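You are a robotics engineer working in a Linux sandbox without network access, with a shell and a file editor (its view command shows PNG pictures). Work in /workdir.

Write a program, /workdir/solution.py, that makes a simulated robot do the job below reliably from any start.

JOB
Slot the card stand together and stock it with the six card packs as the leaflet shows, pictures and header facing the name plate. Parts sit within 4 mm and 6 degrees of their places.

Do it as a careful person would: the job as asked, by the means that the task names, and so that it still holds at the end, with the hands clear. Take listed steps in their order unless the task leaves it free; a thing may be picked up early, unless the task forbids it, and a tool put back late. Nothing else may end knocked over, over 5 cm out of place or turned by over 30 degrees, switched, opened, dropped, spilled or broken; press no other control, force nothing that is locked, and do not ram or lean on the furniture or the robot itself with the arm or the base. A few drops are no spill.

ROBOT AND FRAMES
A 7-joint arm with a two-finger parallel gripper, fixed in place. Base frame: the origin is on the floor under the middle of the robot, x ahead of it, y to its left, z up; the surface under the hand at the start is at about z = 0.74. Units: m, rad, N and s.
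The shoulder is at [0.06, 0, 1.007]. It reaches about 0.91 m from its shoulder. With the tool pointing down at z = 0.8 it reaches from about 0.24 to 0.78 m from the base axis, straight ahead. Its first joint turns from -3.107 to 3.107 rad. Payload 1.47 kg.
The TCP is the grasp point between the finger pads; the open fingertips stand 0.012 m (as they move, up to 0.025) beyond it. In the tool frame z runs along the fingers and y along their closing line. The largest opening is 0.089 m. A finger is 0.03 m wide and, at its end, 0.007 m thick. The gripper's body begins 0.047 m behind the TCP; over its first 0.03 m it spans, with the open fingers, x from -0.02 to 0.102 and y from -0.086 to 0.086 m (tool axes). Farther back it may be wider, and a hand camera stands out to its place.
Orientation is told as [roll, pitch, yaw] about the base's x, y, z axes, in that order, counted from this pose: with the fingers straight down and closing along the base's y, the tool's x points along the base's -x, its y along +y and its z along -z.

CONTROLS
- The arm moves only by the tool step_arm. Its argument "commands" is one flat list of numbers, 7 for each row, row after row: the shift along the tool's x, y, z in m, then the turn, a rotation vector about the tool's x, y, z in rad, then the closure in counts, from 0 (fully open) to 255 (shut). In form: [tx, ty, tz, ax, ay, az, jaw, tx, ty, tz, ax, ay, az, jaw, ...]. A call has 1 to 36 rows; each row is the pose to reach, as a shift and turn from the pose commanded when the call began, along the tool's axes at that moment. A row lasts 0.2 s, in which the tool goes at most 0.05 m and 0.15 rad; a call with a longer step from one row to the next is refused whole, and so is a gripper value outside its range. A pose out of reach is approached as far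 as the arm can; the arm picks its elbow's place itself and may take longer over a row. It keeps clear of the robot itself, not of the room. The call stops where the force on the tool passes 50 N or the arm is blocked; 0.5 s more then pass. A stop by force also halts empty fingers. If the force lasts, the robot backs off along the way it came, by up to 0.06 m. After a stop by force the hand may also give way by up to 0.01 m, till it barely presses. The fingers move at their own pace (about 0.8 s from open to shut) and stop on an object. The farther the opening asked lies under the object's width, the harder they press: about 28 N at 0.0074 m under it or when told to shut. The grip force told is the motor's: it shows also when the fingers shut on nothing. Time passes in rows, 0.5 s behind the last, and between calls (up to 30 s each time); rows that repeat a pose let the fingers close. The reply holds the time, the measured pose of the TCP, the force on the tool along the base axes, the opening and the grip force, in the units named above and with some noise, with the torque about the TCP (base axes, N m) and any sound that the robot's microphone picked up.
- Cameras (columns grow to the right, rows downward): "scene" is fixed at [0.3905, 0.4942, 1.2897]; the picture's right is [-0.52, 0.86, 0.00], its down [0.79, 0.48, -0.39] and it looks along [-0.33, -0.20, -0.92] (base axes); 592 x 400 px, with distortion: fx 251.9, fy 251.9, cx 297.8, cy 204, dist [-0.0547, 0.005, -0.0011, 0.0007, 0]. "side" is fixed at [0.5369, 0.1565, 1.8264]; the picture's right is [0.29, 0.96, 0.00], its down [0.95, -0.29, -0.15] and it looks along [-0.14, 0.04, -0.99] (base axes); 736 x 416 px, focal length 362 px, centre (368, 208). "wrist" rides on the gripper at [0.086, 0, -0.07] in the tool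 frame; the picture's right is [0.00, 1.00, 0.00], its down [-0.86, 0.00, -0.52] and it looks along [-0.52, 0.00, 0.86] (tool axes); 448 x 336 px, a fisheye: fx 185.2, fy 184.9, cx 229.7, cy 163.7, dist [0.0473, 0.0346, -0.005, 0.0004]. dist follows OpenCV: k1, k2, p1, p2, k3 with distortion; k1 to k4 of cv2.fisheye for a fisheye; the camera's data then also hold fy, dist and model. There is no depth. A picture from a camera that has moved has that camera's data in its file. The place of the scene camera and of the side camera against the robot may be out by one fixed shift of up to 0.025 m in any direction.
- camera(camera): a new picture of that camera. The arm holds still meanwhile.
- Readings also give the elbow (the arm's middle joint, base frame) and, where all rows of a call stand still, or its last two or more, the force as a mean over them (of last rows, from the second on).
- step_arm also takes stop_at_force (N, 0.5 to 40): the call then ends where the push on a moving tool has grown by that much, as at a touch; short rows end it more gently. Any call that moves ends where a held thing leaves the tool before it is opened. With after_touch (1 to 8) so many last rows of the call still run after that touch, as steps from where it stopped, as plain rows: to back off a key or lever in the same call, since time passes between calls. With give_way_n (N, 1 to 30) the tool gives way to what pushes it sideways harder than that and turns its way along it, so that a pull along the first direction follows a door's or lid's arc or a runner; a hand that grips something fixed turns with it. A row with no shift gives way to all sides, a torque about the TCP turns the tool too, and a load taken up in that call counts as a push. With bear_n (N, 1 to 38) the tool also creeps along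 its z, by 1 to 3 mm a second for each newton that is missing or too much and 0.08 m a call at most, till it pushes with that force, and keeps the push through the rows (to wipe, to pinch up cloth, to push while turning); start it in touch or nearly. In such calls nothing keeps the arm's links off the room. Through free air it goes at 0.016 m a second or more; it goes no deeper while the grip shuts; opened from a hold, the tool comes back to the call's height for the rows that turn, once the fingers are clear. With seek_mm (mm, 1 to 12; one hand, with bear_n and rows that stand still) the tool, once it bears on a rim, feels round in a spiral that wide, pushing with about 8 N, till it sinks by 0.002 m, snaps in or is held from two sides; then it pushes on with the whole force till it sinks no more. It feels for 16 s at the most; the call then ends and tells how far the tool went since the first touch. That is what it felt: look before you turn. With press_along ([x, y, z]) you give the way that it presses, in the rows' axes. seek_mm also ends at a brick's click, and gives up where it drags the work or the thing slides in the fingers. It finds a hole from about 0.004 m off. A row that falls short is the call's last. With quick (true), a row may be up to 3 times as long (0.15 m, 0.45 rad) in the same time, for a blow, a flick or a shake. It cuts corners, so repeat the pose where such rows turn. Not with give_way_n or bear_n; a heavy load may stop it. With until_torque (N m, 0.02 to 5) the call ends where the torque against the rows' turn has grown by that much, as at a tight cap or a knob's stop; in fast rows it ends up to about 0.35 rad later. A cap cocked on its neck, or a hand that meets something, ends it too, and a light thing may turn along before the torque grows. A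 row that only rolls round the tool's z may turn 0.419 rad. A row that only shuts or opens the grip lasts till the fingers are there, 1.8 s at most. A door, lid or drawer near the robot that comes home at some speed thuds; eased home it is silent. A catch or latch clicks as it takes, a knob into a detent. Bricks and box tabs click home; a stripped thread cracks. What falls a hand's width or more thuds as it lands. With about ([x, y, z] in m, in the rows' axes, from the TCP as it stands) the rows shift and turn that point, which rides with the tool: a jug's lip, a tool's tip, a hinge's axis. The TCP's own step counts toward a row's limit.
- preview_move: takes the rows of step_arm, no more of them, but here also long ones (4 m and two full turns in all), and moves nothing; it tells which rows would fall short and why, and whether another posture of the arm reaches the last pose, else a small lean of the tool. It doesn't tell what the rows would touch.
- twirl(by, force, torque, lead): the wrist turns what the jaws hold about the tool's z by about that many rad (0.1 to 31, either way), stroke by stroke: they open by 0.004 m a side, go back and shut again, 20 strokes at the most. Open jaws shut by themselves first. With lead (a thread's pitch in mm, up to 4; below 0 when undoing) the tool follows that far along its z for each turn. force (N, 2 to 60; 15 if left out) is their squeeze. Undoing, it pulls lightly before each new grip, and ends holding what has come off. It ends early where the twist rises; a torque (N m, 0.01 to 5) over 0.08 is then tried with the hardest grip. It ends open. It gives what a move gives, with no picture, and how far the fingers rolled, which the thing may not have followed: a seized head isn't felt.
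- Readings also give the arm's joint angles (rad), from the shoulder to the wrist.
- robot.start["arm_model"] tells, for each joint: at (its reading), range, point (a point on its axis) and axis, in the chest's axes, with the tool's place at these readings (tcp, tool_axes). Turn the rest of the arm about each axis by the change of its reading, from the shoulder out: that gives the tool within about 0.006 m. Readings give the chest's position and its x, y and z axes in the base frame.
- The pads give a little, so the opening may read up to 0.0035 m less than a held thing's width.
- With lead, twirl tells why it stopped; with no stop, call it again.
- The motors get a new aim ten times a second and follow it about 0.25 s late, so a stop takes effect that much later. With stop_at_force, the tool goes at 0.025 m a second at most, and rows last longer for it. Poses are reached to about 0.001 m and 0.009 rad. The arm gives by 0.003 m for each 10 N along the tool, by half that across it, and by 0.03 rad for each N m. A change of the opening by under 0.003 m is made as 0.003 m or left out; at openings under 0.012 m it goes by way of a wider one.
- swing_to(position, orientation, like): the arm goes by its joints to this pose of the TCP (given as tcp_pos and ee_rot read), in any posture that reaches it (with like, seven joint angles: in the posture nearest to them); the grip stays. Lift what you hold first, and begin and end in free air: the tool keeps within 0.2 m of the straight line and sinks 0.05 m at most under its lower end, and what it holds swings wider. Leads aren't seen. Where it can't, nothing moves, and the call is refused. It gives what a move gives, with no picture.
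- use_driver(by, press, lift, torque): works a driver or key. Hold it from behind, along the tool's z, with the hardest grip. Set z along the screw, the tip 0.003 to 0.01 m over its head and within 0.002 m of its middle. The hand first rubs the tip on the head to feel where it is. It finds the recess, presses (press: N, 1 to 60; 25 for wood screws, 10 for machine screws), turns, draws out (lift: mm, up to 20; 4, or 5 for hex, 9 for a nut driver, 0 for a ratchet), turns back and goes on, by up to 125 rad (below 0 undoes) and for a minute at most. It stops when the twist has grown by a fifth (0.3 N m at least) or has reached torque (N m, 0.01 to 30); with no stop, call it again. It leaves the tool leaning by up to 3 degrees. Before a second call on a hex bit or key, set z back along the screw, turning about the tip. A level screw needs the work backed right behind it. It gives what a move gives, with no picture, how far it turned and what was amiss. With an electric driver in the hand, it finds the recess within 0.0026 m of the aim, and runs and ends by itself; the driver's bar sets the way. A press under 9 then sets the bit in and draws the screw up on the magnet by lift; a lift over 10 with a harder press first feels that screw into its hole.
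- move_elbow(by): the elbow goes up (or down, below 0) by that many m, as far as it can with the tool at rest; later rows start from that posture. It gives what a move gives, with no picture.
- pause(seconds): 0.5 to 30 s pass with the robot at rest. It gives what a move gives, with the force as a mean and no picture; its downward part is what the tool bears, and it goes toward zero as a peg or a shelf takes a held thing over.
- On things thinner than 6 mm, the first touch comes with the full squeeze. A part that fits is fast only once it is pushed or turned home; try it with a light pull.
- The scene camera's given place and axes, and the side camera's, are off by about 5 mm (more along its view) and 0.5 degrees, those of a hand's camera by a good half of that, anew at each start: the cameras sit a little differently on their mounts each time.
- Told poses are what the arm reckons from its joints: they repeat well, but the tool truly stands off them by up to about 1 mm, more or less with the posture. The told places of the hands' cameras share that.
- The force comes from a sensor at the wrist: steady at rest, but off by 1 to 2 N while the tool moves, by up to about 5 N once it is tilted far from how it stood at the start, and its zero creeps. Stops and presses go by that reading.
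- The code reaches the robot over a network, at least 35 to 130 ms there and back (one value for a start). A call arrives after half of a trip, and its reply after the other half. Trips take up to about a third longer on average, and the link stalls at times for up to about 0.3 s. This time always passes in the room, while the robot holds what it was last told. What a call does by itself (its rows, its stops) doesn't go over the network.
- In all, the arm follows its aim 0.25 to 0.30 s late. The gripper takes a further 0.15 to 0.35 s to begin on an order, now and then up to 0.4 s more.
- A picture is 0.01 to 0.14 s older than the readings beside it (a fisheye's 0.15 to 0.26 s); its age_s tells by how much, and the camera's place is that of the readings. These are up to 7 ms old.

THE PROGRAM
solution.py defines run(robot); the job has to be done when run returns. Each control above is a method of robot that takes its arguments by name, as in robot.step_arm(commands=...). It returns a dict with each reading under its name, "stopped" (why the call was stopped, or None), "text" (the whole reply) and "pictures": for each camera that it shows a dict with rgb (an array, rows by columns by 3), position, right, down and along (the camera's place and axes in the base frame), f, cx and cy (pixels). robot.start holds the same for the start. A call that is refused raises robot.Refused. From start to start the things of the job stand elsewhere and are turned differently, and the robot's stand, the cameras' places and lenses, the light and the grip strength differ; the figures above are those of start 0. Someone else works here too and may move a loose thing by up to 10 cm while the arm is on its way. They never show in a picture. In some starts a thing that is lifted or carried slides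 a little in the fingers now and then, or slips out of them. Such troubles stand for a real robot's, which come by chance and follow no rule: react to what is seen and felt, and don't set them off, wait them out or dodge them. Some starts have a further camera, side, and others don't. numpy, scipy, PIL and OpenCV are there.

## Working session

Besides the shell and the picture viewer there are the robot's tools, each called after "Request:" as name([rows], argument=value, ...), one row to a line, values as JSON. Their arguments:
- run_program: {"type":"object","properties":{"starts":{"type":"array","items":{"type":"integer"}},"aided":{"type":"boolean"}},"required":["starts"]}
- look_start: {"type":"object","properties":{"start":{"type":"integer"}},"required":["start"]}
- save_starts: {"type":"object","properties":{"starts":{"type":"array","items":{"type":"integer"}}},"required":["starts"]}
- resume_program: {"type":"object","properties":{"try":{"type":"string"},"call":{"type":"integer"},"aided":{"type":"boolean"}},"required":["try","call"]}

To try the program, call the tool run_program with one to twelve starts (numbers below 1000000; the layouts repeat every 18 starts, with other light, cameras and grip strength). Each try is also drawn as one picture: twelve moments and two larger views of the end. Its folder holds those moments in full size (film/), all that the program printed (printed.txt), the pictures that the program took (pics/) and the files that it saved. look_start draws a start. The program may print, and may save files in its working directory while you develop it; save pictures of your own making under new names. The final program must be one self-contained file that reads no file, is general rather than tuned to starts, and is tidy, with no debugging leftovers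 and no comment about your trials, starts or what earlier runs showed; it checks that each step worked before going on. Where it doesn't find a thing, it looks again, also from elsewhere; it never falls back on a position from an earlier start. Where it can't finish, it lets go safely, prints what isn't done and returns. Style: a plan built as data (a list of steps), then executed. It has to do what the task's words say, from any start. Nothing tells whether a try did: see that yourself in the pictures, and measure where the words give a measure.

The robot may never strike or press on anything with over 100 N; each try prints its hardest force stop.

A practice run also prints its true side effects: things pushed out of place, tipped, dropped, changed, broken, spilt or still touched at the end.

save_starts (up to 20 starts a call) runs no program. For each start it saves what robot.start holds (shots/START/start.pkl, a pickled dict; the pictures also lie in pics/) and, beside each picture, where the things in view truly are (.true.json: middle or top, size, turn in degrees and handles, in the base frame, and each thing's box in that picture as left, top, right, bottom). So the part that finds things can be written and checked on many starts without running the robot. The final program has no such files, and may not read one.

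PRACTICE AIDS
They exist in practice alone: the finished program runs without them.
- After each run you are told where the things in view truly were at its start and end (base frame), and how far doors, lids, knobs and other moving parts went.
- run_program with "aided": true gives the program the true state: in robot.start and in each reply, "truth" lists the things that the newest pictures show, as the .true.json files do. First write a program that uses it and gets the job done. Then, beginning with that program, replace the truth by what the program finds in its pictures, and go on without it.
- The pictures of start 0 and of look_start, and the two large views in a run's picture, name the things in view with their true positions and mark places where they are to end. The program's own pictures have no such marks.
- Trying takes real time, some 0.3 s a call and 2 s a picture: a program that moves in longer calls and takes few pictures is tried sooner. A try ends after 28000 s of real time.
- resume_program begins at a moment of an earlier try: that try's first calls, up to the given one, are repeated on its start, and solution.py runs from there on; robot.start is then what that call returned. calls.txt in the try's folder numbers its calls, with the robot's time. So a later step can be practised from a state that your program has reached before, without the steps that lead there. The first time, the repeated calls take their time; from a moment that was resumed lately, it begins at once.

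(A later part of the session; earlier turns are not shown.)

```bash
cd /workdir && cat src/a_geometry.py src/b_parts.py src/e_room.py src/f_grips.py
```

```text
"""Slots the card stand together and stocks it with the six card packs.

The hand's camera finds every part by fitting its known shape to the pictures. PLAN lists the steps in the leaflet's
order. For each one a Worker picks a grip and a free way, measures the part in the fingers against the stand, lowers it
by feel and checks where it ended. After any trouble it looks again and plans anew from what it sees.
"""
import contextlib
import functools
import itertools
from collections import namedtuple

import cv2
import numpy as np
from scipy.ndimage import distance_transform_edt
from scipy.spatial.transform import Rotation

MM = 0.001
DEG = np.pi / 180
X, Y, Z = np.eye(3)


class Trouble(Exception):
    """Something did not go as it should."""


# Pictures that make no sense can also upset the arithmetic.
TROUBLES = Trouble, ArithmeticError, LookupError, ValueError


# ---------------------------------------------------------------- poses

def frame(rotation=np.eye(3), position=(0, 0, 0)):
    pose = np.eye(4)
    pose[:3, :3], pose[:3, 3] = rotation, position
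    return pose


def shift(x=0.0, y=0.0, z=0.0):
    return frame(position=(x, y, z))


def turn(axis, angle):
    return frame(Rotation.from_rotvec(np.multiply(axis, angle)).as_matrix())


def flat(x, y, z, yaw):
    return shift(x, y, z) @ turn(Z, yaw)


def twist(step):
    return frame(Rotation.from_rotvec(step[3:]).as_matrix(), step[:3])


def untwist(pose):
    return np.r_[pose[:3, 3], Rotation.from_matrix(pose[:3, :3]).as_rotvec()]


def inverse(pose):
    return frame(pose[:3, :3].T, -pose[:3, :3].T @ pose[:3, 3])


def apply(pose, points):
    return np.asarray(points) @ pose[:3, :3].T + pose[:3, 3]


def dot(a, b):
    return np.einsum("...j,...j", a, b)


def unit(vectors):
    return vectors / (np.linalg.norm(vectors, axis=-1, keepdims=True) + 1e-12)


def yaw_of(pose):
    return np.arctan2(pose[1, 0], pose[0, 0])


def lean_of(tools):
    return np.arccos(np.clip(-tools[..., 2, 2], -1, 1))


def wrap(angle):
    return (angle + np.pi) % (2 * np.pi) - np.pi


def apart(a, b):
    """Distance and angle between two poses."""
    step = untwist(inverse(a) @ b)
    return np.linalg.norm(step[:3]), np.linalg.norm(step[3:])


# ---------------------------------------------------------------- shapes

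EDGE_SPACING = 1.25 * MM


def box(x, y, z):
    """A box from its spans in mm, as its middle and half size in m."""
    spans = np.array([x, y, z], float) * MM
    return np.array([spans.mean(1), np.ptp(spans, axis=1) / 2])


def within(boxes, points):
    return (np.abs(points[:, None] - boxes[:, 0]) < boxes[:, 1]).all(2).any(1)


def lowest(pose, boxes):
    return (apply(pose, boxes[:, 0])[:, 2] - boxes[:, 1] @ np.abs(pose[2, :3])).min()


def oblong(u, v):
    return [(u[0], v[0]), (u[1], v[0]), (u[1], v[1]), (u[0], v[1])]


def prism(outline, axis, span, only=None):
    """Edges of an anticlockwise outline (mm) drawn out along an axis.

    An edge is its two ends and, for each of its faces, the normal and the way across.
    """
    w, u, v = np.roll(np.eye(3), -axis, axis=0)
    ring = [(a * u + b * v) * MM for a, b in outline]
    low, high = (w * s * MM for s in span)
    edges = []
    for k, here in enumerate(ring):
        before, after = ring[k - 1], ring[(k + 1) % len(ring)]
        out, last = unit(np.cross(after - here, w)), unit(np.cross(here - before, w))
        depth = -out * min(np.ptp(np.array(ring) @ out), 0.03)
        edges.append((here + high, after + high, w, depth, out, low - high))
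        edges.append((here + low, after + low, -w, depth, out, high - low))
        if np.cross(last, out) @ w > 0.5:
            edges.append((here + low, here + high, last, before - here, out, after - here))
    return [e for e in edges if only is None or only((e[0] + e[1]) / 2 / MM)]


def mark(outline, axis, level, facing):
    """Edges of an outline drawn on a face."""
    edges = prism(outline, axis, (level, level))
    normal = np.eye(3)[axis] * facing
    return [(a, b, normal, across, normal, -unit(across)) for a, b, n, across, _, _ in edges if n[axis] > 0.5]


class Shape:
    """A thing's edges, as points to look for in pictures, and the boxes that it fills."""

    def __init__(self, edges, boxes):
        self.boxes = np.array(boxes)
        rows, order = [], []
        for a, b, *faces in edges:
            half = max(0, int((np.linalg.norm(b - a) / 2 - 1.2 * MM) / EDGE_SPACING))
            ticks, tangent = range(-half, half + 1), unit(b - a)
            order += ticks
            rows += [[(a + b) / 2 + tangent * k * EDGE_SPACING, tangent, *faces] for k in ticks]
        rows = np.array(rows).reshape(-1, 6, 3)
        self.points, self.tangents, self.order = rows[:, 0], rows[:, 1], np.array(order, int)
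        self.normals, self.across = rows[:, [2, 4]], rows[:, [3, 5]]


class Body:
    """A thing with a pose, which may ride on another."""

    def __init__(self, name, shape, pose, parent=None):
        self.name, self.shape, self.local, self.parent = name, shape, pose, parent

    @property
    def pose(self):
        return self.local if self.parent is None else self.parent.pose @ self.local

    def put(self, pose, parent=None):
        self.parent = parent
        self.local = pose if parent is None else inverse(parent.pose) @ pose

    def chain(self):
        return [self] + (self.parent.chain() if self.parent else [])

# ---------------------------------------------------------------- the robot

SHOULDER = np.array([0.06, 0.0, 1.007])
DOWN = frame(np.diag([-1.0, 1.0, -1.0]))
CAMERA = shift(0.0863, 0, -0.0687) @ turn(Y, -31.18 * DEG) @ turn(Z, 90 * DEG)
FULL_OPENING = 0.0889


def fingertip(width):
    """How far the fingertips stand beyond the TCP at an opening."""
    return np.sqrt(0.055 ** 2 - (width / 2 - 0.009) ** 2) - 0.0299


@functools.lru_cache(maxsize=64)
def hand_boxes(width):
    """The hand in the tool frame: each finger from its pad up, then body and wrist, and last the camera."""
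    half, tip = width / 2 / MM, fingertip(width) / MM
    boxes = []
    for side in (1, -1):
        for wide, y, z in ((15.5, (0, 7), (39, 0)), (9, (7, 13.5), (39, 9.5)), (15.5, (0, 18), (52, 38)),
                           (13, (0, 35), (72, 51))):
            boxes.append(box((-wide, wide), (side * (half + y[0]), side * (half + y[1])), (tip - z[0], tip - z[1])))
        boxes.append(box((-8, 8), (side * 30, side * (52 + 0.78 * half)), (-85, -33 - 0.3 * half)))
    return np.array(boxes + [box((-27, 27), (-52, 52), (-90, -45)), box((-36, 36), (-52, 52), (-150, -90)),
                             box((-58, -30), (-22, 22), (-123, -81)), box((-52, 52), (-52, 52), (-290, -150)),
                             box((70, 113), (-14, 14), (-102, -62)), box((30, 80), (-7, 7), (-135, -88))])


def reach_left(tool):
    """How much farther the arm could stretch at this pose."""
    axis = tool[..., :3, 2]
    wrist = tool[..., :3, 3] - 0.247 * axis - SHOULDER
    return 0.6488 - np.hypot((wrist * axis).sum(-1), np.linalg.norm(np.cross(wrist, axis), axis=-1) - 0.076)


WRIST_BOXES = np.array([box((-62, 125), (-70, 70), (-60, 55))])
FOREARM_BOXES = np.array([box((-330, 0), (-65, 65), (-62, 62))])
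UPPER_ARM, FOREARM = 0.2977, 0.3512


def arm_links(tool):
    """Pose and boxes of the wrist and of the forearm, with the elbow up."""
    axis = tool[:3, 2]
    top = tool[:3, 3] - 0.247 * axis - SHOULDER
    outward = top
    for _ in range(3):
        across = unit(outward - axis * (outward @ axis))
        wrist = top - 0.076 * across
        span, sideways = np.linalg.norm(wrist), unit(np.cross(Z, wrist))
        bend = np.arccos(min(1, (FOREARM ** 2 + span ** 2 - UPPER_ARM ** 2) / (2 * FOREARM * span)))
        forearm, outward = (unit(wrist) * np.cos(a) + np.cross(sideways, unit(wrist)) * np.sin(a)
                            for a in (bend, bend + 0.22))
    return [(frame(np.array([across, np.cross(axis, across), axis]).T, SHOULDER + wrist), WRIST_BOXES),
            (frame(np.array([forearm, sideways, np.cross(forearm, sideways)]).T, SHOULDER + wrist), FOREARM_BOXES)]


# ---------------------------------------------------------------- the kit (mm)

TABLE, MAT = 0.740, 0.746
PLY = (-2.5, 2.5)
SLOT_ROWS = (-52.5, -17.5, 17.5, 52.5)
STEP_TOPS = (42, 76, 110, 144)


def notch(middle, mouth, floor):
    """A slot with a chamfered mouth, as it is met going anticlockwise round a panel."""
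    way = np.sign(floor - mouth)
    half = [(4.7, mouth), (3.2, mouth + 3 * way), (3.2, floor)]
    return [(middle - way * w, v) for w, v in half] + [(middle + way * w, v) for w, v in half[::-1]]


def side_shape(inward):
    outline = [(-65, 11.5), (-55, 11.5), (-55, 0), (55, 0), (55, 11.5), (65, 11.5)]
    boxes, edges = [box(PLY, (-55, 55), (0, 12))], []
    for row, top in zip(SLOT_ROWS[::-1], STEP_TOPS[::-1]):
        outline += [(min(row + 13.1, 65), top), *notch(row, top, top - 16), (max(row - 12.4, -65), top)]
        boxes.append(box(PLY, (row - 12.4, 65), (max(top - 34, 11.5), top)))
        if top > STEP_TOPS[0]:
            boxes.append(box(PLY, (row - 17, row), (top - 34, top - 17)))
            ledge = sorted((2.5 * inward, 9.5 * inward)), (row - 28.5, row - 6.5), (top - 64, top - 59)
            boxes.append(box(*ledge))
            edges += prism(oblong(*ledge[:2]), 2, ledge[2], lambda at: abs(at[0]) > 4 and at[2] > top - 60)
    return Shape(edges + prism(outline, 0, PLY), boxes)


def panel_shape(height, depth, arch=0):
    top = [(80 * np.cos(a), height + arch * np.sin(a)) for a in np.linspace(0, np.pi, 15)] if arch else []
    outline = [(-98, 0), *notch(-85, 0, depth), *notch(85, 0, depth), (98, 0), (98, height), *top, (-98, height)]
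    boxes = [box((-98, 98), PLY, (0, height))]
    boxes += [box((-x, x), PLY, (height, z - 0.3)) for x, z in top[1:7]]
    return Shape(prism([(z, x) for x, z in outline[::-1]], 1, PLY), boxes)


def block_shape(*blocks, marks=(), only=None):
    edges = [edge for x, y, z in blocks for edge in prism(oblong(x, y), 2, z, only)]
    return Shape(edges + list(marks), [box(*block) for block in blocks])


PLINTH = block_shape(((-105, 105), (-75, 75), (-18, 0)), only=lambda at: at[2] > -5 and at[1] > -70,
                     marks=[edge for x in (-85, 85) for edge in mark(oblong((x - 3.2, x + 3.2), (-56, 56)), 2, 0, 1)])
LEFT_SIDE, RIGHT_SIDE = side_shape(1), side_shape(-1)
LOW_RAIL, TALL_RAIL, HEADER = panel_shape(38, 12.5), panel_shape(72, 46.5), panel_shape(100, 46.5, arch=25)
SHELF = block_shape(((-81, 81), (-14.4, 14.4), (0, 4)), ((-2, 2), (-14.4, 14.4), (4, 53)))
PACK = block_shape(((-38, 38), (-10, 10), (-38, 38)), marks=mark(oblong((-30.5, 30.5), (-30.5, 30.5)), 1, -10, -1))
FRONT = PACK.normals[..., 1] < -0.5
PACK.across[FRONT] = 7.5 * MM * unit(PACK.across[FRONT])
RACK = block_shape(((-60, 60), (-14, 264), (0, 18)), only=lambda at: at[2] > 10)
LEAFLET = block_shape(((-211, 211), (0, 303), (-4, 0)))

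SHAPES = {"left side": LEFT_SIDE, "right side": RIGHT_SIDE, "low rail": LOW_RAIL, "tall rail": TALL_RAIL,
          "header": HEADER, "shelf": SHELF, "rose pack": PACK, "sunflower pack": PACK, "strawberry pack": PACK}

FIXTURES = PLINTH, RACK
PLYWOOD = LEFT_SIDE, RIGHT_SIDE, LOW_RAIL, TALL_RAIL, SHELF
QUARTERS = [turn(Y, k * 90 * DEG) for k in range(4)]
HALF_TURN = turn(Z, np.pi)
FLIPS = np.eye(4), HALF_TURN

# How a thing may be found on a level face.
LIES = {shape: [np.eye(4), *(turn(axis, angle * DEG) for axis in axes for angle in (-90, 90))] for shape, axes in (
    (PLINTH, ()), (RACK, ()), (PACK, [X]), (SHELF, [X]), (LOW_RAIL, [X]), (TALL_RAIL, [X]), (HEADER, [X]),
    (LEFT_SIDE, [Y]), (RIGHT_SIDE, [Y]))}

# How a part may be set down on the mat, best first.
RESTS = {shape: LIES[shape][1:] for shape in (LEFT_SIDE, RIGHT_SIDE, LOW_RAIL, TALL_RAIL, HEADER)}
RESTS.update({SHELF: LIES[SHELF], PACK: LIES[PACK] + QUARTERS[1:]})
RESTS = {shape: [shift(*-apply(lie, shape.points.mean(0))[:2], -lowest(lie, shape.boxes)) @ lie for lie in lies]
         for shape, lies in RESTS.items()}

# How a panel can stand in a slot of the rack.
STANCES = {shape: [np.eye(4), *(shift(z=0.098) @ QUARTERS[k] @ shift(z=-height / 2) for k in (1, 3))]
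           for shape, height in ((LOW_RAIL, 0.038), (TALL_RAIL, 0.072), (HEADER, 0.1))}
STANCES.update({shape: [turn(Z, -90 * DEG), turn(Z, -90 * DEG) @ shift(z=0.065) @ turn(X, -90 * DEG) @ shift(z=-0.072)]
                for shape in (LEFT_SIDE, RIGHT_SIDE)})

# The panels as they are packed, in the frame of the rack, whose origin lies on the mat under the first slot.
RACK_SLOTS = [(name, flat(0, y * MM, 0.006, yaw * DEG)) for name, y, yaw in (
    ("low rail", 0, 0), ("tall rail", 45, 0), ("tall rail", 90, 0),
    ("left side", 140, -90), ("right side", 195, -90), ("header", 250, 0))]

# The bench, in a frame on the middle of the mat: mat, table and the bounds of the working space.
BENCH = block_shape(((-389, 389), (-284, 284), (-6, 0)), ((-670, 620), (-300, 590), (-50, -6)),
                    ((650, 700), (-900, 900), (0, 900)), only=lambda at: at[2] > -1 and at[0] < 400)
MAT_SIZE = 2 * BENCH.boxes[0, 1, :2]
LEAFLET_PLACE = shift(0, 0.0843, 0.0036) @ turn(X, 60 * DEG)

# ---------------------------------------------------------------- room for the hand

class Room:
    """The boxes that the hand has to keep clear of."""

    def __init__(self, bodies):
        self.bodies = bodies
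        self.axes = np.array([body.pose[:3, :3] for body in bodies for _ in body.shape.boxes])
        self.middles = np.concatenate([apply(body.pose, body.shape.boxes[:, 0]) for body in bodies])
        self.halves = np.concatenate([body.shape.boxes[:, 1] for body in bodies])

    def gap(self, pose, boxes, enough=0.03):
        """The least distance between these boxes and the room; below zero where they overlap."""
        spans = self.middles - apply(pose, boxes[:, 0])[:, None]
        outside = np.maximum(np.abs(np.einsum("nmj,mjk->nmk", spans, self.axes)) - self.halves, 0)
        radii = np.linalg.norm(boxes[:, 1], axis=1)[:, None]
        mine, theirs = np.nonzero(np.linalg.norm(outside, axis=2) - radii < enough)
        if not len(mine):
            return enough
        other = np.einsum("ji,pjk->pki", pose[:3, :3], self.axes[theirs])
        own = np.broadcast_to(np.eye(3), other.shape)
        axes = np.concatenate([own, other, np.cross(own[:, :, None], other[:, None]).reshape(-1, 9, 3)], axis=1)
        length = np.linalg.norm(axes, axis=2)
        distance = np.abs(np.einsum("paj,pj->pa", axes, spans[mine, theirs] @ pose[:3, :3]))
        distance -= np.einsum("paj,pj->pa", np.abs(axes), boxes[mine, 1])
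        distance -= np.einsum("pak,pk->pa", np.abs(np.einsum("paj,pkj->pak", axes, other)), self.halves[theirs])
        return min(enough, np.where(length > 0.05, distance / (length + 1e-9), -1).max(1).min())

    def arm_gap(self, tool):
        """The same for the wrist and the forearm, less an allowance for the elbow's swing."""
        return min(self.gap(pose, boxes, 0.04) for pose, boxes in arm_links(tool)) - 0.01
< truncated lines 352-428 >
... + 15 * apart(pose, wanted)[0] + abs(spin) / 300, spin, pose))
    return min(poses)[2]


def arch_over(start, end, height, spin_from, swerve=0.0):
    """Three legs: up to a height, across round the shoulder with a swerve to one side, and down.

    The wrist stays within its turn.
    """
    first, last = to_polar(start), to_polar(end)
    first[5] = spin_from
    spare = min(0.01, reach_left(start), reach_left(end)) - 1e-4
    corners = [first, first.copy(), last.copy(), last]
    corners[1][2], corners[2][2] = max(height, first[2]), max(height, last[2])
    outwards, round_about = unit((last - first)[:2] * (1, 0.6))
    legs = []
    for a, b, bow in zip(corners, corners[1:], np.outer((0, swerve, 0), (round_about, -outwards / 0.6, 0, 0, 0, 0))):
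        count = int(np.linalg.norm((b - a + 2 * bow) * (1, 0.65, 1, 0.25, 0.25, 0.18)) / 0.015 + 0.95)
        parts = np.linspace(0, 1, count + 1)[1:]
        legs.append([within_reach(a + (b - a) * part + bow * np.sin(np.pi * part), spare) for part in parts])
    return legs


def route(room, load, start, end, spin_from, floor):
    """A low way above a floor that keeps the load, boxes with their seats on the tool, clear of the room.

    It begins with a step aside if something hangs over the start. A part is carried where a fall would do least harm.
    """
    def gap(tool):
        return min(room.arm_gap(tool), *(room.gap(tool @ seat, boxes) for seat, boxes in load))

    def clear(legs):
        return all(gap(pose) >= needs[k] for k in (1, 0, 2) for pose in legs[k][::-1])

    def risk(legs):
        points = np.reshape([pose[:3, 3] for pose in legs[1]], (-1, 3))
        return (room.hazard(points) + 0.1) @ (points[:, 2] - hang - MAT)

    needs = min(gap(start), 0.003) - 1.5 * MM, 0.025, min(gap(end), 0.003) - 1.5 * MM
    hang = max(tool[2, 3] - lowest(tool @ seat, boxes) for tool in (start, end) for seat, boxes in load)
    heights = np.arange(max(floor + hang, min(start[2, 3], end[2, 3])), 1.3, 0.015)
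    swerves = (0, 0.05, -0.05, 0.1, -0.1) if len(load) > 1 else (0,)
    for aside in [0 * X, *(far * turn(Z, k * 45 * DEG)[:3, 0] for far in (0.012, 0.03) for k in range(8))]:
        first, ways = line(start, shift(*aside) @ start, 0.006), []
        for swerve in swerves if min(map(gap, first)) >= needs[0] else ():
            arches = (arch_over(first[-1], end, height, spin_from, swerve) for height in heights)
            ways += itertools.islice(filter(clear, arches), 1)
        if ways:
            up, across, down = min(ways, key=risk)
            return first + up, across, down
    raise Trouble("there is no free way")


# ---------------------------------------------------------------- grips

PAD = np.array([(x, 0, z) for x in np.arange(-14.5, 15) for z in np.arange(-29.5, 0)]) * MM
STAND_OFF = shift(z=-0.045)


def fingertips(axis, anchor, tilt, side):
    """The frame of fingertips at an anchor that close along an axis and lean about it."""
    closing = np.eye(3)[axis]
    along = turn(closing, tilt * DEG)[:3, :3] @ (-Z if axis < 2 else -Y)
    return frame(np.array([np.cross(side * closing, along), side * closing, along]).T, np.multiply(anchor, MM))


def grips(boxes, axis, anchor, tilts, depths, offsets=(0,), cost=0.0, copies=(np.eye(4),)):
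    """Grips that close on boxes along an axis, leaning about that axis, with the tips a depth past an anchor.

    A grip is the tool's pose in the thing's frame, the width between the pads and a cost, which
    grows as the pads touch less of the boxes.
    """
    width, found = 2 * boxes[0, 1, axis], []
    for tilt, side, depth, offset in itertools.product(tilts, (1, -1), depths, offsets):
        tips = fingertips(axis, anchor, tilt, side) @ shift(offset * MM, 0, depth * MM)
        touching = PAD[within(boxes, apply(tips, PAD))]
        if len(touching) >= 45 and touching.std(0).sum() > 6 * MM:
            weakness = 25 / np.sqrt(len(touching)) + abs(offset) / 20
            found += [(copy @ tips @ shift(z=-fingertip(width)), width, cost + weakness) for copy in copies]
    return found


def rim_grips(boxes, axis):
    """Grips on the faces of a board from all round its rim, for a part that has fallen."""
    middle, found = np.average(boxes[:, 0], axis=0, weights=boxes[:, 1].prod(1)), []
    for tilt, offset in itertools.product(range(0, 360, 15), range(-80, 81, 20)):
        ray = apply(fingertips(axis, middle / MM, tilt, 1), (offset * X + np.outer(np.arange(-120, 120), Z)) * MM)
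        for rim in ray[within(boxes, ray)][:1]:
            found += grips(boxes, axis, rim / MM, (tilt,), (18, 11), cost=2 + np.linalg.norm(rim - middle) / 0.06)
    return found


def edge_grips(axis, anchor, width, down, depth=2):
    """Grips on the edges of a panel that lies flat. A corner of each pad comes down a depth past the anchor."""
    closing, found = np.eye(3)[axis], []
    for tilt, side in itertools.product((-55, -45, -35, -26, -12, 0, 12, 26, 35, 45, 55), (1, -1)):
        along = turn(closing, tilt * DEG)[:3, :3] @ down
        across = np.cross(side * closing, along)
        tips = frame(np.array([across, side * closing, along]).T,
                     (anchor + depth * down - 15.5 * across * np.sign(round(across @ down, 3))) * MM)
        found.append((tips @ shift(z=-fingertip(width * MM)), width * MM, 5))
    return found


def panel_grips(shape, height):
    found = grips(shape.boxes, 1, (0, 0, height), range(-30, 31, 10), (14, 19)) + rim_grips(shape.boxes, 1)
    found += grips(shape.boxes, 1, (0, 0, height), (0,), (10,), cost=1)
    for x, down in itertools.product((-45, -15, 15, 45), (Y, -Y)):
        found += edge_grips(2, (x, 0, height / 2), height, down) if height * MM < FULL_OPENING else []
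    return found


def side_grips(shape, inward):
    board = shape.boxes[shape.boxes[:, 0, 0] == 0]
    found = grips(board, 0, (0, 19, 110), (-10, 0, 10), (18,)) + rim_grips(board, 0)
    for (y, height), down in itertools.product(((-9, 76), (-26, 76), (-43, 42)), (X, -X)):
        found += edge_grips(2, (0, y, height / 2), height, down)
    for (middle, half), axis in itertools.product(shape.boxes[shape.boxes[:, 0, 0] != 0] / MM, (1, 2)):
        found += edge_grips(axis, middle, 2 * half[axis], -inward * X, 1.7)
    return found


TILTS = (-62, -55, -45, -35, -25, -15, 0, 15, 25, 35, 45, 55, 62)
GRIPS = {
    LEFT_SIDE: side_grips(LEFT_SIDE, 1),
    RIGHT_SIDE: side_grips(RIGHT_SIDE, -1),
    LOW_RAIL: panel_grips(LOW_RAIL, 38),
    TALL_RAIL: panel_grips(TALL_RAIL, 72),
    HEADER: panel_grips(HEADER, 125),
    SHELF: (grips(SHELF.boxes[1:], 0, (0, 0, 53), TILTS, (4, 9, 15, 25), (-12, -6, 0, 6, 12))
            + grips(SHELF.boxes[1:], 0, (0, 0, 30), (-120, -90, -60, -45, 45, 60, 90, 120), (0, 8), cost=1)
            + grips(SHELF.boxes[1:], 1, (0, 0, 45), TILTS, (4, 10, 20), (-10, 0, 10))
            + rim_grips(SHELF.boxes, 1) + rim_grips(SHELF.boxes[:1], 2)),
    PACK: (grips(PACK.boxes, 0, (0, 0, 38), TILTS, (7, 12, 20), (-10, -5, 0, 5, 10), copies=QUARTERS)
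           + grips(PACK.boxes, 0, (0, 0, 0), (-135, -120, -105, -90, -75, -60, -45, 45, 60, 75, 90, 105, 120, 135),
                   (-4, 0, 6), cost=1, copies=QUARTERS[:2])
           + grips(PACK.boxes, 1, (0, 0, 38), TILTS, (15, 28), (-15, 0, 15), copies=QUARTERS)),
}
GRIPS = {shape: [np.array(column) for column in zip(*rows)] for shape, rows in GRIPS.items()}


def opening(width, tight=False):
    """How wide the fingers open to take a thing of this width, or to let it go in a tight place."""
    return min(FULL_OPENING, width + (0.004 if tight and width > 0.012 else 0.012 if tight else 0.016))


class Spot:
    """A pose where a thing rests or is to rest, and what each grip costs there.

    way lists the offsets, in the base frame, by which the thing comes down to it;
    back is the side from which the camera sees little of it.
    """

    def __init__(self, room, shape, pose, way=(0.03 * Z,), taking=False, back=np.zeros(3)):
        self.room, self.shape, self.pose, self.way, self.taking = room, shape, pose, way, taking
        self.itself = Room([Body("", shape, pose)])
        self.tools = pose @ GRIPS[shape][0]
        passes = np.array([self.tools, shift(*way[0]) @ self.tools, self.tools @ STAND_OFF])
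        self.guess = strain(passes).max(0) + np.maximum(self.tools[:, :3, 0] @ back, 0)
        self.face_down = shape is PACK and pose[2, 1] > 0.7
        self.known = {}

    def cost(self, grip):
        if grip not in self.known:
            self.known[grip] = self.guess[grip] + self.tightness(grip)
        return self.known[grip]

    def tightness(self, grip):
        """What it costs that the hand has little room here; infinite if it has none."""
        tool, width = self.tools[grip], GRIPS[self.shape][1][grip]
        hand = hand_boxes(opening(width) if self.taking else max(width, opening(0.005, True)))
        if self.itself.gap(tool, hand_boxes(opening(width, True))) < 1.5 * MM:
            return np.inf
        least = np.inf
        for pose in [tool, *line(tool, tool @ STAND_OFF, 0.016), *(shift(*offset) @ tool for offset in self.way)]:
            least = min(least, self.room.gap(pose, hand, 0.008))
            if least < (1.5 if self.taking else 0.4) * MM:
                return np.inf
        if min(self.room.arm_gap(tool), self.room.arm_gap(tool @ STAND_OFF)) < 0.003:
            return np.inf
        return 3 * (1 - least / 0.008) ** 2


def best_grip(start, goals):
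    """The cheapest grip that suits a spot and one of the goals: its cost, its number and that goal."""
    guesses = GRIPS[start.shape][2] + start.guess + np.array([goal.guess for goal in goals])
    best = (np.inf, None, None)
    for k, grip in zip(*np.unravel_index(np.argsort(guesses, axis=None), guesses.shape)):
        if guesses[k, grip] >= best[0]:
            break
        if np.isfinite(start.cost(grip)):
            cost = GRIPS[start.shape][2][grip] + start.cost(grip) + goals[k].cost(grip)
            if cost < best[0]:
                best = (cost, grip, goals[k])
    return best


def mat_stops(room, shape, bench):
    """Free places on the mat to set a thing down for a new grip: a spot to put it on and one to take it from."""
    probe = np.array([box((-25, 25), (-25, 25), (12, 100))])
    places = [bench @ shift(x, y) for x in np.arange(-0.34, 0.35, 0.015) for y in np.arange(-0.24, 0.15, 0.015)]
    loose = Room([body for body in room.bodies if body.shape is not BENCH])

    def merit(place):
        off = abs(radius_of(place) - 0.56)
        return loose.gap(place, probe, 0.06) - 0.35 * max(0, off - 0.08) - 0.01 * off - 0.06 * room.hazard(place[:3, 3])

    def free(pose):
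        return room.over_mat(apply(pose, shape.points[::20]), 0.005) and loose.gap(pose, shape.boxes) > 0.015

    places, stops = sorted(places, key=merit, reverse=True)[:350], []
    for rest, yaw in itertools.product(RESTS[shape], range(0, 360, 30)):
        chosen = []
        for pose in (place @ turn(Z, yaw * DEG) @ rest for place in places):
            if all(np.linalg.norm((pose - other)[:3, 3]) > 0.07 for other in chosen) and free(pose):
                chosen.append(pose)
            if len(chosen) == 6:
                break
        stops += [(Spot(room, shape, pose), Spot(room, shape, pose, taking=True)) for pose in chosen]
    for put, _ in stops:
        put.guess += 3 * room.hazard(put.pose[:3, 3])
    return stops


def fixture_stops(room, shape, fixture):
    """The same on top of the plinth, or for a panel in the free slots of the rack, upright or on its end."""
    others = Room([body for body in room.bodies if body is not fixture])
    if fixture.shape is PLINTH:
        seats = [flat(x, 0, 0, yaw * DEG) @ rest
                 for x in (-0.03, 0.03) for yaw in range(0, 360, 20) for rest in RESTS[shape]]
    else:
        seats = [shift(*slot[:3, 3]) @ flip @ stance
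                 for _, slot in RACK_SLOTS for flip in FLIPS for stance in STANCES.get(shape, ())]
    return [(Spot(room, shape, pose, (0.022 * Z,)), Spot(room, shape, pose, taking=True))
            for pose in (fixture.pose @ seat for seat in seats) if others.gap(pose, shape.boxes) > 0.005]


def plan_grip(start, goals, stops, direct=True):
    """The first grip and goal of the cheapest way to one of the goals, with as few stopovers as will do.

    A pack that lies face down has to show its picture first.
    """
    best = best_grip(start, goals) if direct and not start.face_down else (np.inf, None, None)
    if best[0] < 7.5:
        return best[1:]
    stops, onward = stops(), {goal: 0.0 for goal in goals}
    for further in range(4):
        last, onward = onward, {}
        for put, take in stops:
            if put not in last and (further or not put.face_down):
                cost, _, goal = best_grip(take, list(last))
                if goal:
                    onward[put] = last[goal] + cost + 2 * apart(put.pose, goal.pose)[0]
        ways = [(cost + onward[put] + 2 * apart(start.pose, put.pose)[0], grip, put)
                for put in onward for cost, grip, _ in [best_grip(start, [put])]]
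        best = min([best, *ways], key=lambda way: way[0])
        if best[2] or not onward:
            break
    return best[1:]


def pushes(room, body):
    """Pushes that slide a part into the open, best first: its new spot, and where the shut fingers begin and end."""
    boxes, hand, itself = body.shape.boxes, hand_boxes(0.004), Room([body])
    middle, height = apply(body.pose, body.shape.points.mean(0)), max(lowest(body.pose, boxes), MAT) + 2.5 * MM
    tools = [turn(Z, yaw * DEG) @ turn(Y, lean * DEG) @ turn(Z, spin * DEG) @ DOWN
             for lean in (0, 15, 30) for yaw in range(0, 360, 30) for spin in range(0, 360 if lean else 1, 90)]
    tools = sorted((shift(*middle[:2], height - lowest(tool, hand)) @ tool for tool in tools), key=strain)

    def slides(way):
        gaps = [room.gap(shift(*way * part + 0.003 * Z) @ body.pose, boxes, 0.002) for part in np.linspace(0, 1, 8)]
        return room.over_mat(middle + way, 0.06) and min(gaps) > gaps[0] - MM

    def free(tool):
        return np.isfinite(strain(tool)) and min(room.gap(tool, hand, 0.003), room.arm_gap(tool)) > 2 * MM

    ways = filter(slides, (far * turn(Z, yaw * DEG)[:3, 0] for far in (0.05, 0.1) for yaw in range(0, 360, 20)))
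    spots = [Spot(room, body.shape, shift(*way) @ body.pose, taking=True) for way in ways]
    for spot in sorted(spots, key=lambda spot: best_grip(spot, [spot])[0]):
        way = (spot.pose - body.pose)[:3, 3]
        for tool in tools if best_grip(spot, [spot])[2] else ():
            behind = (shift(*-far * unit(way)) @ tool for far in np.arange(0, 0.4, 0.004))
            first = next(pose for pose in behind if itself.gap(pose, hand) > 0.006)
            last = shift(*way + 0.008 * unit(way)) @ first
            if all(map(free, [shift(z=0.04) @ first, first, *line(first, last)])):
                yield spot, first, last
                break
```

```bash
cd /workdir && cat src/h_plan.py src/j_worker.py
```

```text
# ---------------------------------------------------------------- the plan

# place: in mm from the middle of the plinth's top, with the name plate towards -y.
# aim: how far from that place to steer. way: where the part pauses on its way down, from the aim.
Step = namedtuple("Step", "action part place aim way reversible", defaults=("", None, (0, 0, 0), (), False))
TIERS = (("rose", 35, 74), ("sunflower", 0, 40), ("strawberry", -35, 6))
FITTINGS = [
    Step("install", "left side", (-85, 0, -11), way=((0, 0, 22),)),
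    Step("install", "right side", (85, 0, -11), way=((0, 0, 22),)),
    Step("install", "low rail", (0, -52.5, 2.7), way=((0, 0, 39),), reversible=True),
    Step("install", "tall rail", (0, -17.5, 2.7), way=((0, 0, 73),), reversible=True),
    Step("install", "tall rail", (0, 17.5, 36.7), way=((0, 0, 73),), reversible=True),
    Step("install", "header", (0, 52.5, 70.7), way=((0, 0, 73),)),
    *(Step("install", "shelf", (0, y, z), (0, 0.8, 0), ((0, -28, 76), (0, -5, 44), (0, 0, 42)), reversible=True)
      for _, y, z in TIERS),
    *(Step("install", f"{kind} pack", (42 * side, y, z + 43), (side, 0, 2.5), ((0, -12, 62), (0, 0, 62)))
      for kind, y, z in TIERS for side in (-1, 1)),
]
PLAN = [Step("survey"), Step("gather"), *FITTINGS, Step("inspect")]


# ---------------------------------------------------------------- handling the parts

RELEASED = give(1.2, 1.2, 2, 1, 1, 0.8)
SHELVED = give(1.5, 2, 0.2, 0.7, 0.3, 0.8)
NUDGES = ((0, 0), (0, 0), (0.9, 0), (-0.9, 0), (0, 1), (0, -1), (0.9, 1), (-0.9, -1), (0.9, -1), (-0.9, 1))
WIDE_NUDGES = [(0, y) for y in (0, 0, 1, -1, 2, -2, 3, -3, 0)]


class Worker(Watcher):
    """Carries out the steps of the plan."""

    def __init__(self, robot):
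        super().__init__(robot)
        self.grip = self.origin = self.focus = None
        self.redone, self.failed, self.unreached = [], [], []

    # ------------------------------------------------------------ what to do next

    def to_come(self, steps):
        """The parts that these steps will add to the stand."""
        return [Body(step.part, SHAPES[step.part], self.place(step)) for step in steps if step not in self.placed]

    def goals(self, step, room):
        """The spots in the stand that would do for a step."""
        stand, shape = self.plinth.pose, SHAPES[step.part]
        way = [stand[:3, :3] @ offset * MM for offset in step.way]
        aim = self.place(step) @ shift(*np.multiply(step.aim, MM))
        back = stand[:3, 1] * (1 if shape in STANCES else 4)
        return [Spot(room, shape, aim @ flip, way, back=back) for flip in FLIPS[:1 + step.reversible]]

    def start(self, body, *without):
        """Where a part rests, as a spot to take it from. Grips that have failed on it cost more."""
        spot, widths = Spot(self.room(body, *without), body.shape, body.pose, taking=True), GRIPS[body.shape][1]
        for grip in (grip for other, grip in self.failed if other is body):
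            spot.guess += 0.7 * (widths == widths[grip]) + 1.5 * (np.arange(len(widths)) == grip)
        return spot

    def stops(self, room, shape, *keep_off):
        """All stopovers for a part that are clear of these spaces. Poses that the hand has not got to cost more."""
        stops = fixture_stops(room, shape, self.rack) + mat_stops(room, shape, self.bench.pose)
        stops += fixture_stops(room, shape, self.plinth)
        for (put, _), tool in itertools.product(stops, self.unreached):
            put.guess += 6 * (np.abs(put.tools - tool).max((1, 2)) < 0.1)
        return [stop for stop in stops if all(stop[0].itself.gap(*space) > 0.018 for space in keep_off)]

    def in_the_way(self, steps):
        """The loose parts that lie where these steps are to put theirs."""
        parts = self.to_come(steps)
        return [body for body in self.loose() if parts and Room(parts).gap(body.pose, body.shape.boxes) < 0.005]

    def step_for(self, body):
        return next(step for step in FITTINGS if step.part == body.name and step not in self.placed)

    def aside(self, body, *keep_off):
        """The move by which a part is best set aside for later, clear of these spaces, or None."""
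        step, start = self.step_for(body), self.start(body)
        later = Room(start.room.bodies + self.to_come(FITTINGS[:FITTINGS.index(step)]))
        goals = self.goals(step, later)
        grip, goal = plan_grip(start, goals, lambda: self.stops(later, body.shape, *keep_off), direct=False)
        if goal is None and not self.placed and body.shape not in STANCES:
            tops = [self.plinth.pose @ turn(Z, yaw * DEG) @ RESTS[body.shape][0] for yaw in range(0, 360, 15)]
            grip, goal = best_grip(start, [Spot(start.room, body.shape, top) for top in tops])[1:]
        return goal and (self.shift_part, body, grip, goal, None)

    def moves(self, step):
        """The moves that would bring a step nearer, best first. A move is a method and its arguments."""
        yield from (self.aside(body) for body in self.in_the_way([step]) if body.name != step.part)
        options = []
        for body in self.things:
            if body.name == step.part and body not in self.placed.values():
                start = self.start(body)
                goals, distance = self.goals(step, start.room), np.linalg.norm(body.pose[:3, 3] - SHOULDER)
                urgent = body in self.in_the_way(FITTINGS) or body.pose[2, 2] < 0.99
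                options.append((min(best_grip(start, goals)[0], 20) + distance - 30 * urgent, body, start, goals))
        options.sort(key=lambda option: option[0])
        for _, body, start, goals in options:
            grip, goal = plan_grip(start, goals, lambda: self.stops(start.room, body.shape))
            yield goal and (self.shift_part, body, grip, goal, step if goal in goals else None)
        for (_, body, _, _), other in itertools.product(options, self.things):
            near = apart(body.pose, other.pose)[0] < 0.3
            if near and other.shape in GRIPS and other not in (body, *self.placed.values()):
                yield from self.unblock(body, [other])
        for body in (body for body in self.loose() if body.name == step.part):
            yield from self.way_out(body)

    def make_room(self, others, width, *tools):
        """Moves that take some of these parts out of the space that hand and arm need at these poses."""
        spaces = [space for tool in tools for space in [(tool, hand_boxes(width)), *arm_links(tool)]]
        return (self.aside(other, *spaces) for other in others
                if min(Room([other]).gap(*space) for space in spaces) < 0.014)

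    def unblock(self, body, others):
        """Moves that make room for a grip which would fit a part if it were not for these others."""
        freed = self.start(body, *others)
        goals = self.goals(self.step_for(body), freed.room)
        grip, goal = plan_grip(freed, goals, lambda: self.stops(freed.room, body.shape))
        if goal:
            tools = freed.tools[grip], freed.tools[grip] @ STAND_OFF, goal.tools[grip]
            yield from self.make_room(others, opening(GRIPS[body.shape][1][grip]), *tools)

    def way_out(self, body):
        """For a part that no grip fits: a push after which one does, else moves that make room for a grip or a push."""
        for others in ([], [other for other in self.loose() if other is not body]):
            yield from self.unblock(body, others) if others else ()
            room = self.room(body, *others)
            goals, stops = self.goals(self.step_for(body), room), self.stops(room, body.shape)
            for spot, first, last in pushes(room, body):
                if plan_grip(spot, goals, stops.copy)[1]:
                    yield from self.make_room(others, 0.004, first, last)
                    yield not others and (self.push, body, first, last)
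                    break

    def advance(self, moves):
        """Makes the first of these moves. Tells whether there was one."""
        for action, *arguments in filter(None, moves):
            action(*arguments)
            return True
        return False

    # ------------------------------------------------------------ one move

    def confirm(self, body):
        """Measures a part that is about to be taken, and checks the others in view. Gives the picture."""
        for _ in range(3):
            before = body.pose
            picture, found = self.measure({body: looseness(body)})
            for other in [body, *self.loose()]:
                if amiss(found[other], 0.6 if other is body else 0.45):
                    self.focus = other.pose[:3, 3]
                    self.lose(other)
                    raise Trouble(f"the {other.name} is not where it was")
            if apart(before, body.pose)[0] < 0.003:
                break
        return picture

    def take(self, body, grip):
        """Picks a part up. Leaves it, and gives False, if it turns out to stand another way round."""
        arm, (pose, width, _) = self.arm, (column[grip] for column in GRIPS[body.shape])
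        self.focus = body.pose[:3, 3]
        self.spread(opening(width))
        self.go(body.pose @ pose @ STAND_OFF)
        picture = self.confirm(body)
        if self.read([picture], body):
            return False
        arm.move(body.pose @ pose @ shift(z=-0.03))
        unloaded = arm.weight
        touched = arm.feel(body.pose @ pose, 6)
        miss = untwist(inverse(body.pose @ pose) @ arm.tool)
        self.held, self.grip, self.origin = body, grip, body.pose
        body.local, body.parent = inverse(pose @ twist(miss * (1, 0, 1, 0, 1, 0))), picture.hand
        if touched:
            raise Trouble(f"the fingers met something on their way to the {body.name}")
        arm.open_to(max(0.0, width - (0.006 if body.shape is PACK else 0.008)))
        gripped = max(0.0015, width - 0.0052) < arm.width < width + 0.002
        if not gripped or amiss(self.measure({body: self.slack(0, 0.4)})[1][body], 0.5):
            raise Trouble(f"the fingers missed the {body.name}")
        arm.holding = arm.width
        self.straighten()
        low = arm.aim
        if arm.feel(shift(z=0.018) @ low, 12) or arm.weight > unloaded + 3:
            arm.move(low, 0.02)
            arm.holding = None
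            raise Trouble(f"the {body.name} is caught")
        return True

    def straighten(self):
        """Turns a panel that leans a little upright on its foot, as it would bind in a slot."""
        pose, shape = self.held.pose, self.held.shape
        normal, points = pose[:3, shape.boxes[0, 1].argmin()], apply(pose, shape.points)
        if shape in STANCES and 2 * DEG < abs(normal[2]) < 8 * DEG:
            foot = shift(*points[points[:, 2].argmin()] + 0.006 * Z)
            self.arm.move(foot @ turn(np.cross(Z, normal), normal[2]) @ inverse(foot) @ self.arm.aim, 0.02)

    def slack(self, slide, swing):
        """The give of the held part in the fingers, if it may have slid down and swung by so many mm and degrees."""
        axes = self.held.local[:3, :3]
        closing, down = np.abs(axes[1]), np.abs((self.arm.tool[2, :3] * (1, 0, 1)) @ axes)
        return give(*(0.8 - 0.3 * closing + slide * down + (swing - 0.4) * (1 - closing)),
                    *(0.4 + (swing - 0.4) * (0.3 + 0.7 * closing)))

    def measure_load(self):
        """Measures the held part against the stand. It counts as swung only if that fits the picture clearly better."""
        body = self.held
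        picture, found = self.measure({self.plinth: STANDING, body: self.slack(2, 0.4)})
        steady, seat = share(found[body]), body.local
        swung = share(fit([picture], [body], self.things, {body: self.slack(4, 4)})[body])
        if swung < max(steady + 0.15, 0.7):
            body.local = seat
            if amiss(found[body], 0.4):
                raise Trouble(f"the {body.name} has shifted in the fingers")

    def was_in_slot(self):
        """Whether a panel that has stopped too high has only slid in the fingers: then it stops higher by the slot."""
        arm, low, level = self.arm, self.arm.aim, self.arm.tool[2, 3]
        beside = shift(*0.005 * (low @ self.held.local)[:3, self.held.shape.boxes[0, 1].argmin()]) @ low
        arm.follow([shift(z=0.022) @ low, shift(z=0.022) @ beside], 0.03)
        arm.feel(beside, 5, 0.02)
        return arm.tool[2, 3] - level > 0.007

    def put(self, goal, step=None):
        """Sets the held part down: in the stand if a step is given, else on a stopover."""
        arm, body, anchor = self.arm, self.held, self.plinth if step else self.bench
        seat, width = inverse(anchor.pose) @ goal.pose, GRIPS[body.shape][1][self.grip]

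        def tool_at(offset):
            return shift(*offset) @ anchor.pose @ seat @ inverse(body.local)

        def go_down(nudge):
            for k, offset in enumerate(goal.way):
                if k and arm.feel(tool_at(offset + nudge), 5):
                    return
                if k < 2:
                    self.measure_load()
                    arm.move(tool_at(offset + nudge), 0.03)
            room, ends = self.room(body), [tool_at(nudge - sink * Z) for sink in np.arange(6, -8, -1) * MM]
            arm.feel(next((end for end in ends if room.gap(end, hand_boxes(width), 0.004) > 0), ends[-1]), 5, 0.02)

        self.go(tool_at(goal.way[0]), 0.1)
        self.focus = goal.pose[:3, 3]
        for misses, nudge in enumerate(NUDGES if step else WIDE_NUDGES):
            go_down(anchor.pose[:3, :2] @ nudge * MM)
            short = arm.tool[2, 3] - tool_at(0 * Z)[2, 3]
            if short < min(0.011, goal.way[0][2] / 3.5):
                break
            if short < 0.024 and body.shape in STANCES and self.was_in_slot():
                body.local = shift(*-short * arm.tool[2, :3]) @ body.local
            arm.move(shift(z=tool_at(goal.way[0])[2, 3] - arm.aim[2, 3]) @ arm.aim, 0.04)
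        else:
            raise Trouble(f"the {body.name} does not go in")
        arm.open_to(opening(width, True))
        self.held = None
        body.put(anchor.pose @ seat, self.plinth if step else None)
        if step:
            self.placed[step] = body
        if step and body.shape is PACK:
            self.centre(step, body, width)
        arm.move(arm.aim @ STAND_OFF, 0.05)
        picture, found = self.measure({self.plinth: STANDING, body: RELEASED if step else looseness(body)})
        # A panel is seen edge-on here, which hides any swing that it took from a bump or in an odd grip.
        doubt = body.shape in STANCES and (misses or GRIPS[body.shape][2][self.grip] > 3)
        if amiss(found[body], 0.5 if step else 0.65) or step and (doubt or not self.in_place(step, body, *TOLERANCE)):
            self.review(self.take_stock(self.focus), [step])
        elif self.read([picture], body):
            self.review([], [step])

    def centre(self, step, body, width):
        """Moves a pack that stands between the open fingers to the middle of its shelf, which is deeper than it."""
        arm = self.arm
        body.local = shift(z=-step.aim[2] * MM) @ body.local
        found = self.measure({self.plinth: STANDING, body: SHELVED})[1][body]
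        error = body.local[1, 3] - step.place[1] * MM
        if 1.3 * MM < abs(error) < 6 * MM and not amiss(found, 0.6):
            low, across = arm.aim, shift(*-0.85 * error * self.plinth.pose[:3, 1])
            arm.open_to(width - 0.006)
            arm.move(shift(z=0.003) @ low, 0.02)
            arm.feel(across @ arm.aim, 4)
            arm.feel(shift(z=-0.003) @ arm.aim, 4)
            arm.open_to(opening(width, True))
            body.put(across @ body.pose, self.plinth)

    def shift_part(self, body, grip, goal, step):
        """Carries out one move, and remembers the grip and the goal if it fails."""
        try:
            if self.take(body, grip):
                self.put(goal, step)
        except Trouble:
            self.failed += [(body, grip)] if self.held else []
            self.unreached += [goal.tools[grip]] if self.arm.holding else []
            raise

    def push(self, body, first, last):
        """Slides a part along with the shut fingers, and looks where it has got to."""
        arm = self.arm
        self.focus = body.pose[:3, 3]
        self.spread(0.004)
        self.go(shift(z=0.04) @ first)
        self.confirm(body)
        if arm.feel(first, 5):
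            raise Trouble(f"the fingers met something on their way to the {body.name}")
        arm.feel(last, 8)
        self.focus = self.focus + (arm.tool - first)[:3, 3]
        arm.move(shift(*0.005 * unit((first - last)[:3, 3]) + 0.003 * Z) @ arm.aim)
        self.lose(body)
        self.take_stock(self.focus)

    def review(self, pictures, steps):
        """Takes those of these steps as not done whose part sits badly and can be taken out again."""
        for step, body in [(step, self.placed[step]) for step in steps if step in self.placed]:
            self.read(pictures, body)
            if not self.in_place(step, body, *TOLERANCE) and body in self.movable() and self.redone.count(step) < 2:
                start = self.start(body)
                if best_grip(start, [start])[2]:
                    self.redone.append(step)
                    body.put(self.placed.pop(step).pose)

    # ------------------------------------------------------------ the steps

    def gather(self):
        """Fetches the loose parts that lie at the edge of the arm's reach or will be screened by the stand."""
        def effort(body, bodies):
            spot = Spot(Room(bodies), body.shape, body.pose, taking=True)
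            return best_grip(spot, [spot])[0] / 2

        for _ in range(8):
            fixed = [body for body in self.things if body not in self.loose()]
            screened = [body for body in self.loose()
                        if effort(body, fixed + self.to_come(FITTINGS)) > max(effort(body, fixed) + 1.5, 5)]
            far = [body for body in self.loose() if radius_of(body.pose) > 0.81]
            if not self.advance(map(self.aside, self.in_the_way(FITTINGS) + screened + far)):
                return

    def doubt(self, name):
        """Has the loose parts of a kind that no grip fits searched for afresh, as their poses may be mistaken."""
        for body in self.loose():
            if body.name == name and body not in self.doubted:
                self.focus = body.pose[:3, 3]
                self.doubted.append(body)
                self.lose(body)

    def install(self, step):
        """Brings a part to its place, by way of stopovers if need be, after any earlier one that has come out."""
        for _ in range(12):
            due = next((due for due in FITTINGS[:FITTINGS.index(step) + 1] if due not in self.placed), None)
            if due is None:
                return
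            if not self.advance(self.moves(due)):
                self.doubt(due.part)
                raise Trouble(f"no {due.part} can be taken")
        raise Trouble(f"the {step.part} does not get to its place")

    def inspect(self):
        """Looks the finished stand over, and mends what can be mended."""
        self.review(self.take_stock(apply(self.plinth.pose, 0.07 * Z)), FITTINGS)
        self.install(FITTINGS[-1])

    # ------------------------------------------------------------ when something goes wrong

    def free_hand(self):
        """Puts what is held back or on a stopover, failing that straight down, and lifts the hand clear."""
        arm, focus = self.arm, self.focus
        with contextlib.suppress(*TROUBLES):
            if arm.holding:
                arm.feel(shift(z=0.03) @ arm.aim, 10)
                room, shape = self.room(self.held), self.held.shape
                spots = [Spot(room, shape, self.origin), *(put for put, _ in self.stops(room, shape))]
                self.put(min(spots, key=lambda spot: spot.cost(self.grip) + (spot is not spots[0])))
                self.focus = focus
        with contextlib.suppress(*TROUBLES):
            if arm.holding:
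                arm.feel(shift(z=TABLE - arm.aim[2, 3]) @ arm.aim, 5)
        if self.held:
            body, self.held = self.held, None
            body.put(arm.tool @ body.local)
            self.focus = np.r_[body.pose[:2, 3], MAT + 0.03]
            body.put(self.origin)
            self.lose(body)
        if self.grip is not None or arm.jaw:
            arm.open_to(arm.width + 0.012)
        arm.feel(arm.aim @ STAND_OFF, 10)

    def attempt(self, step):
        """Carries a step out, taking stock and trying again after each trouble. Gives the last trouble, or None."""
        action, last = getattr(self, step.action), None
        for _ in range(8):
            try:
                if last:
                    self.free_hand()
                if last and step.action != "survey":
                    self.take_stock(self.plinth.pose[:3, 3] if self.focus is None else self.focus)
                return action(step) if step.part else action()
            except TROUBLES as trouble:
                last = trouble
        return last

    def withdraw(self):
        """Lets go safely of anything still held and raises the hand well clear."""
        with contextlib.suppress(*TROUBLES):
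            self.free_hand()
        with contextlib.suppress(*TROUBLES):
            self.arm.follow([self.arm.aim, *arch_over(self.arm.aim, self.arm.aim, 1.05, self.arm.spin)[0]], 0.1)


def run(robot):
    worker = Worker(robot)
    for step in PLAN:
        trouble = worker.attempt(step)
        if trouble:
            print(f"Stopped at: {step.action} {step.part}".strip() + f", because {trouble}.")
            break
    worker.withdraw()
    undone = [step.part for step in FITTINGS
              if step not in worker.placed or not worker.in_place(step, worker.placed[step], 4 * MM, 6 * DEG)]
    print("Not in place: " + ", ".join(undone) if undone else "The stand is built and stocked.")
```

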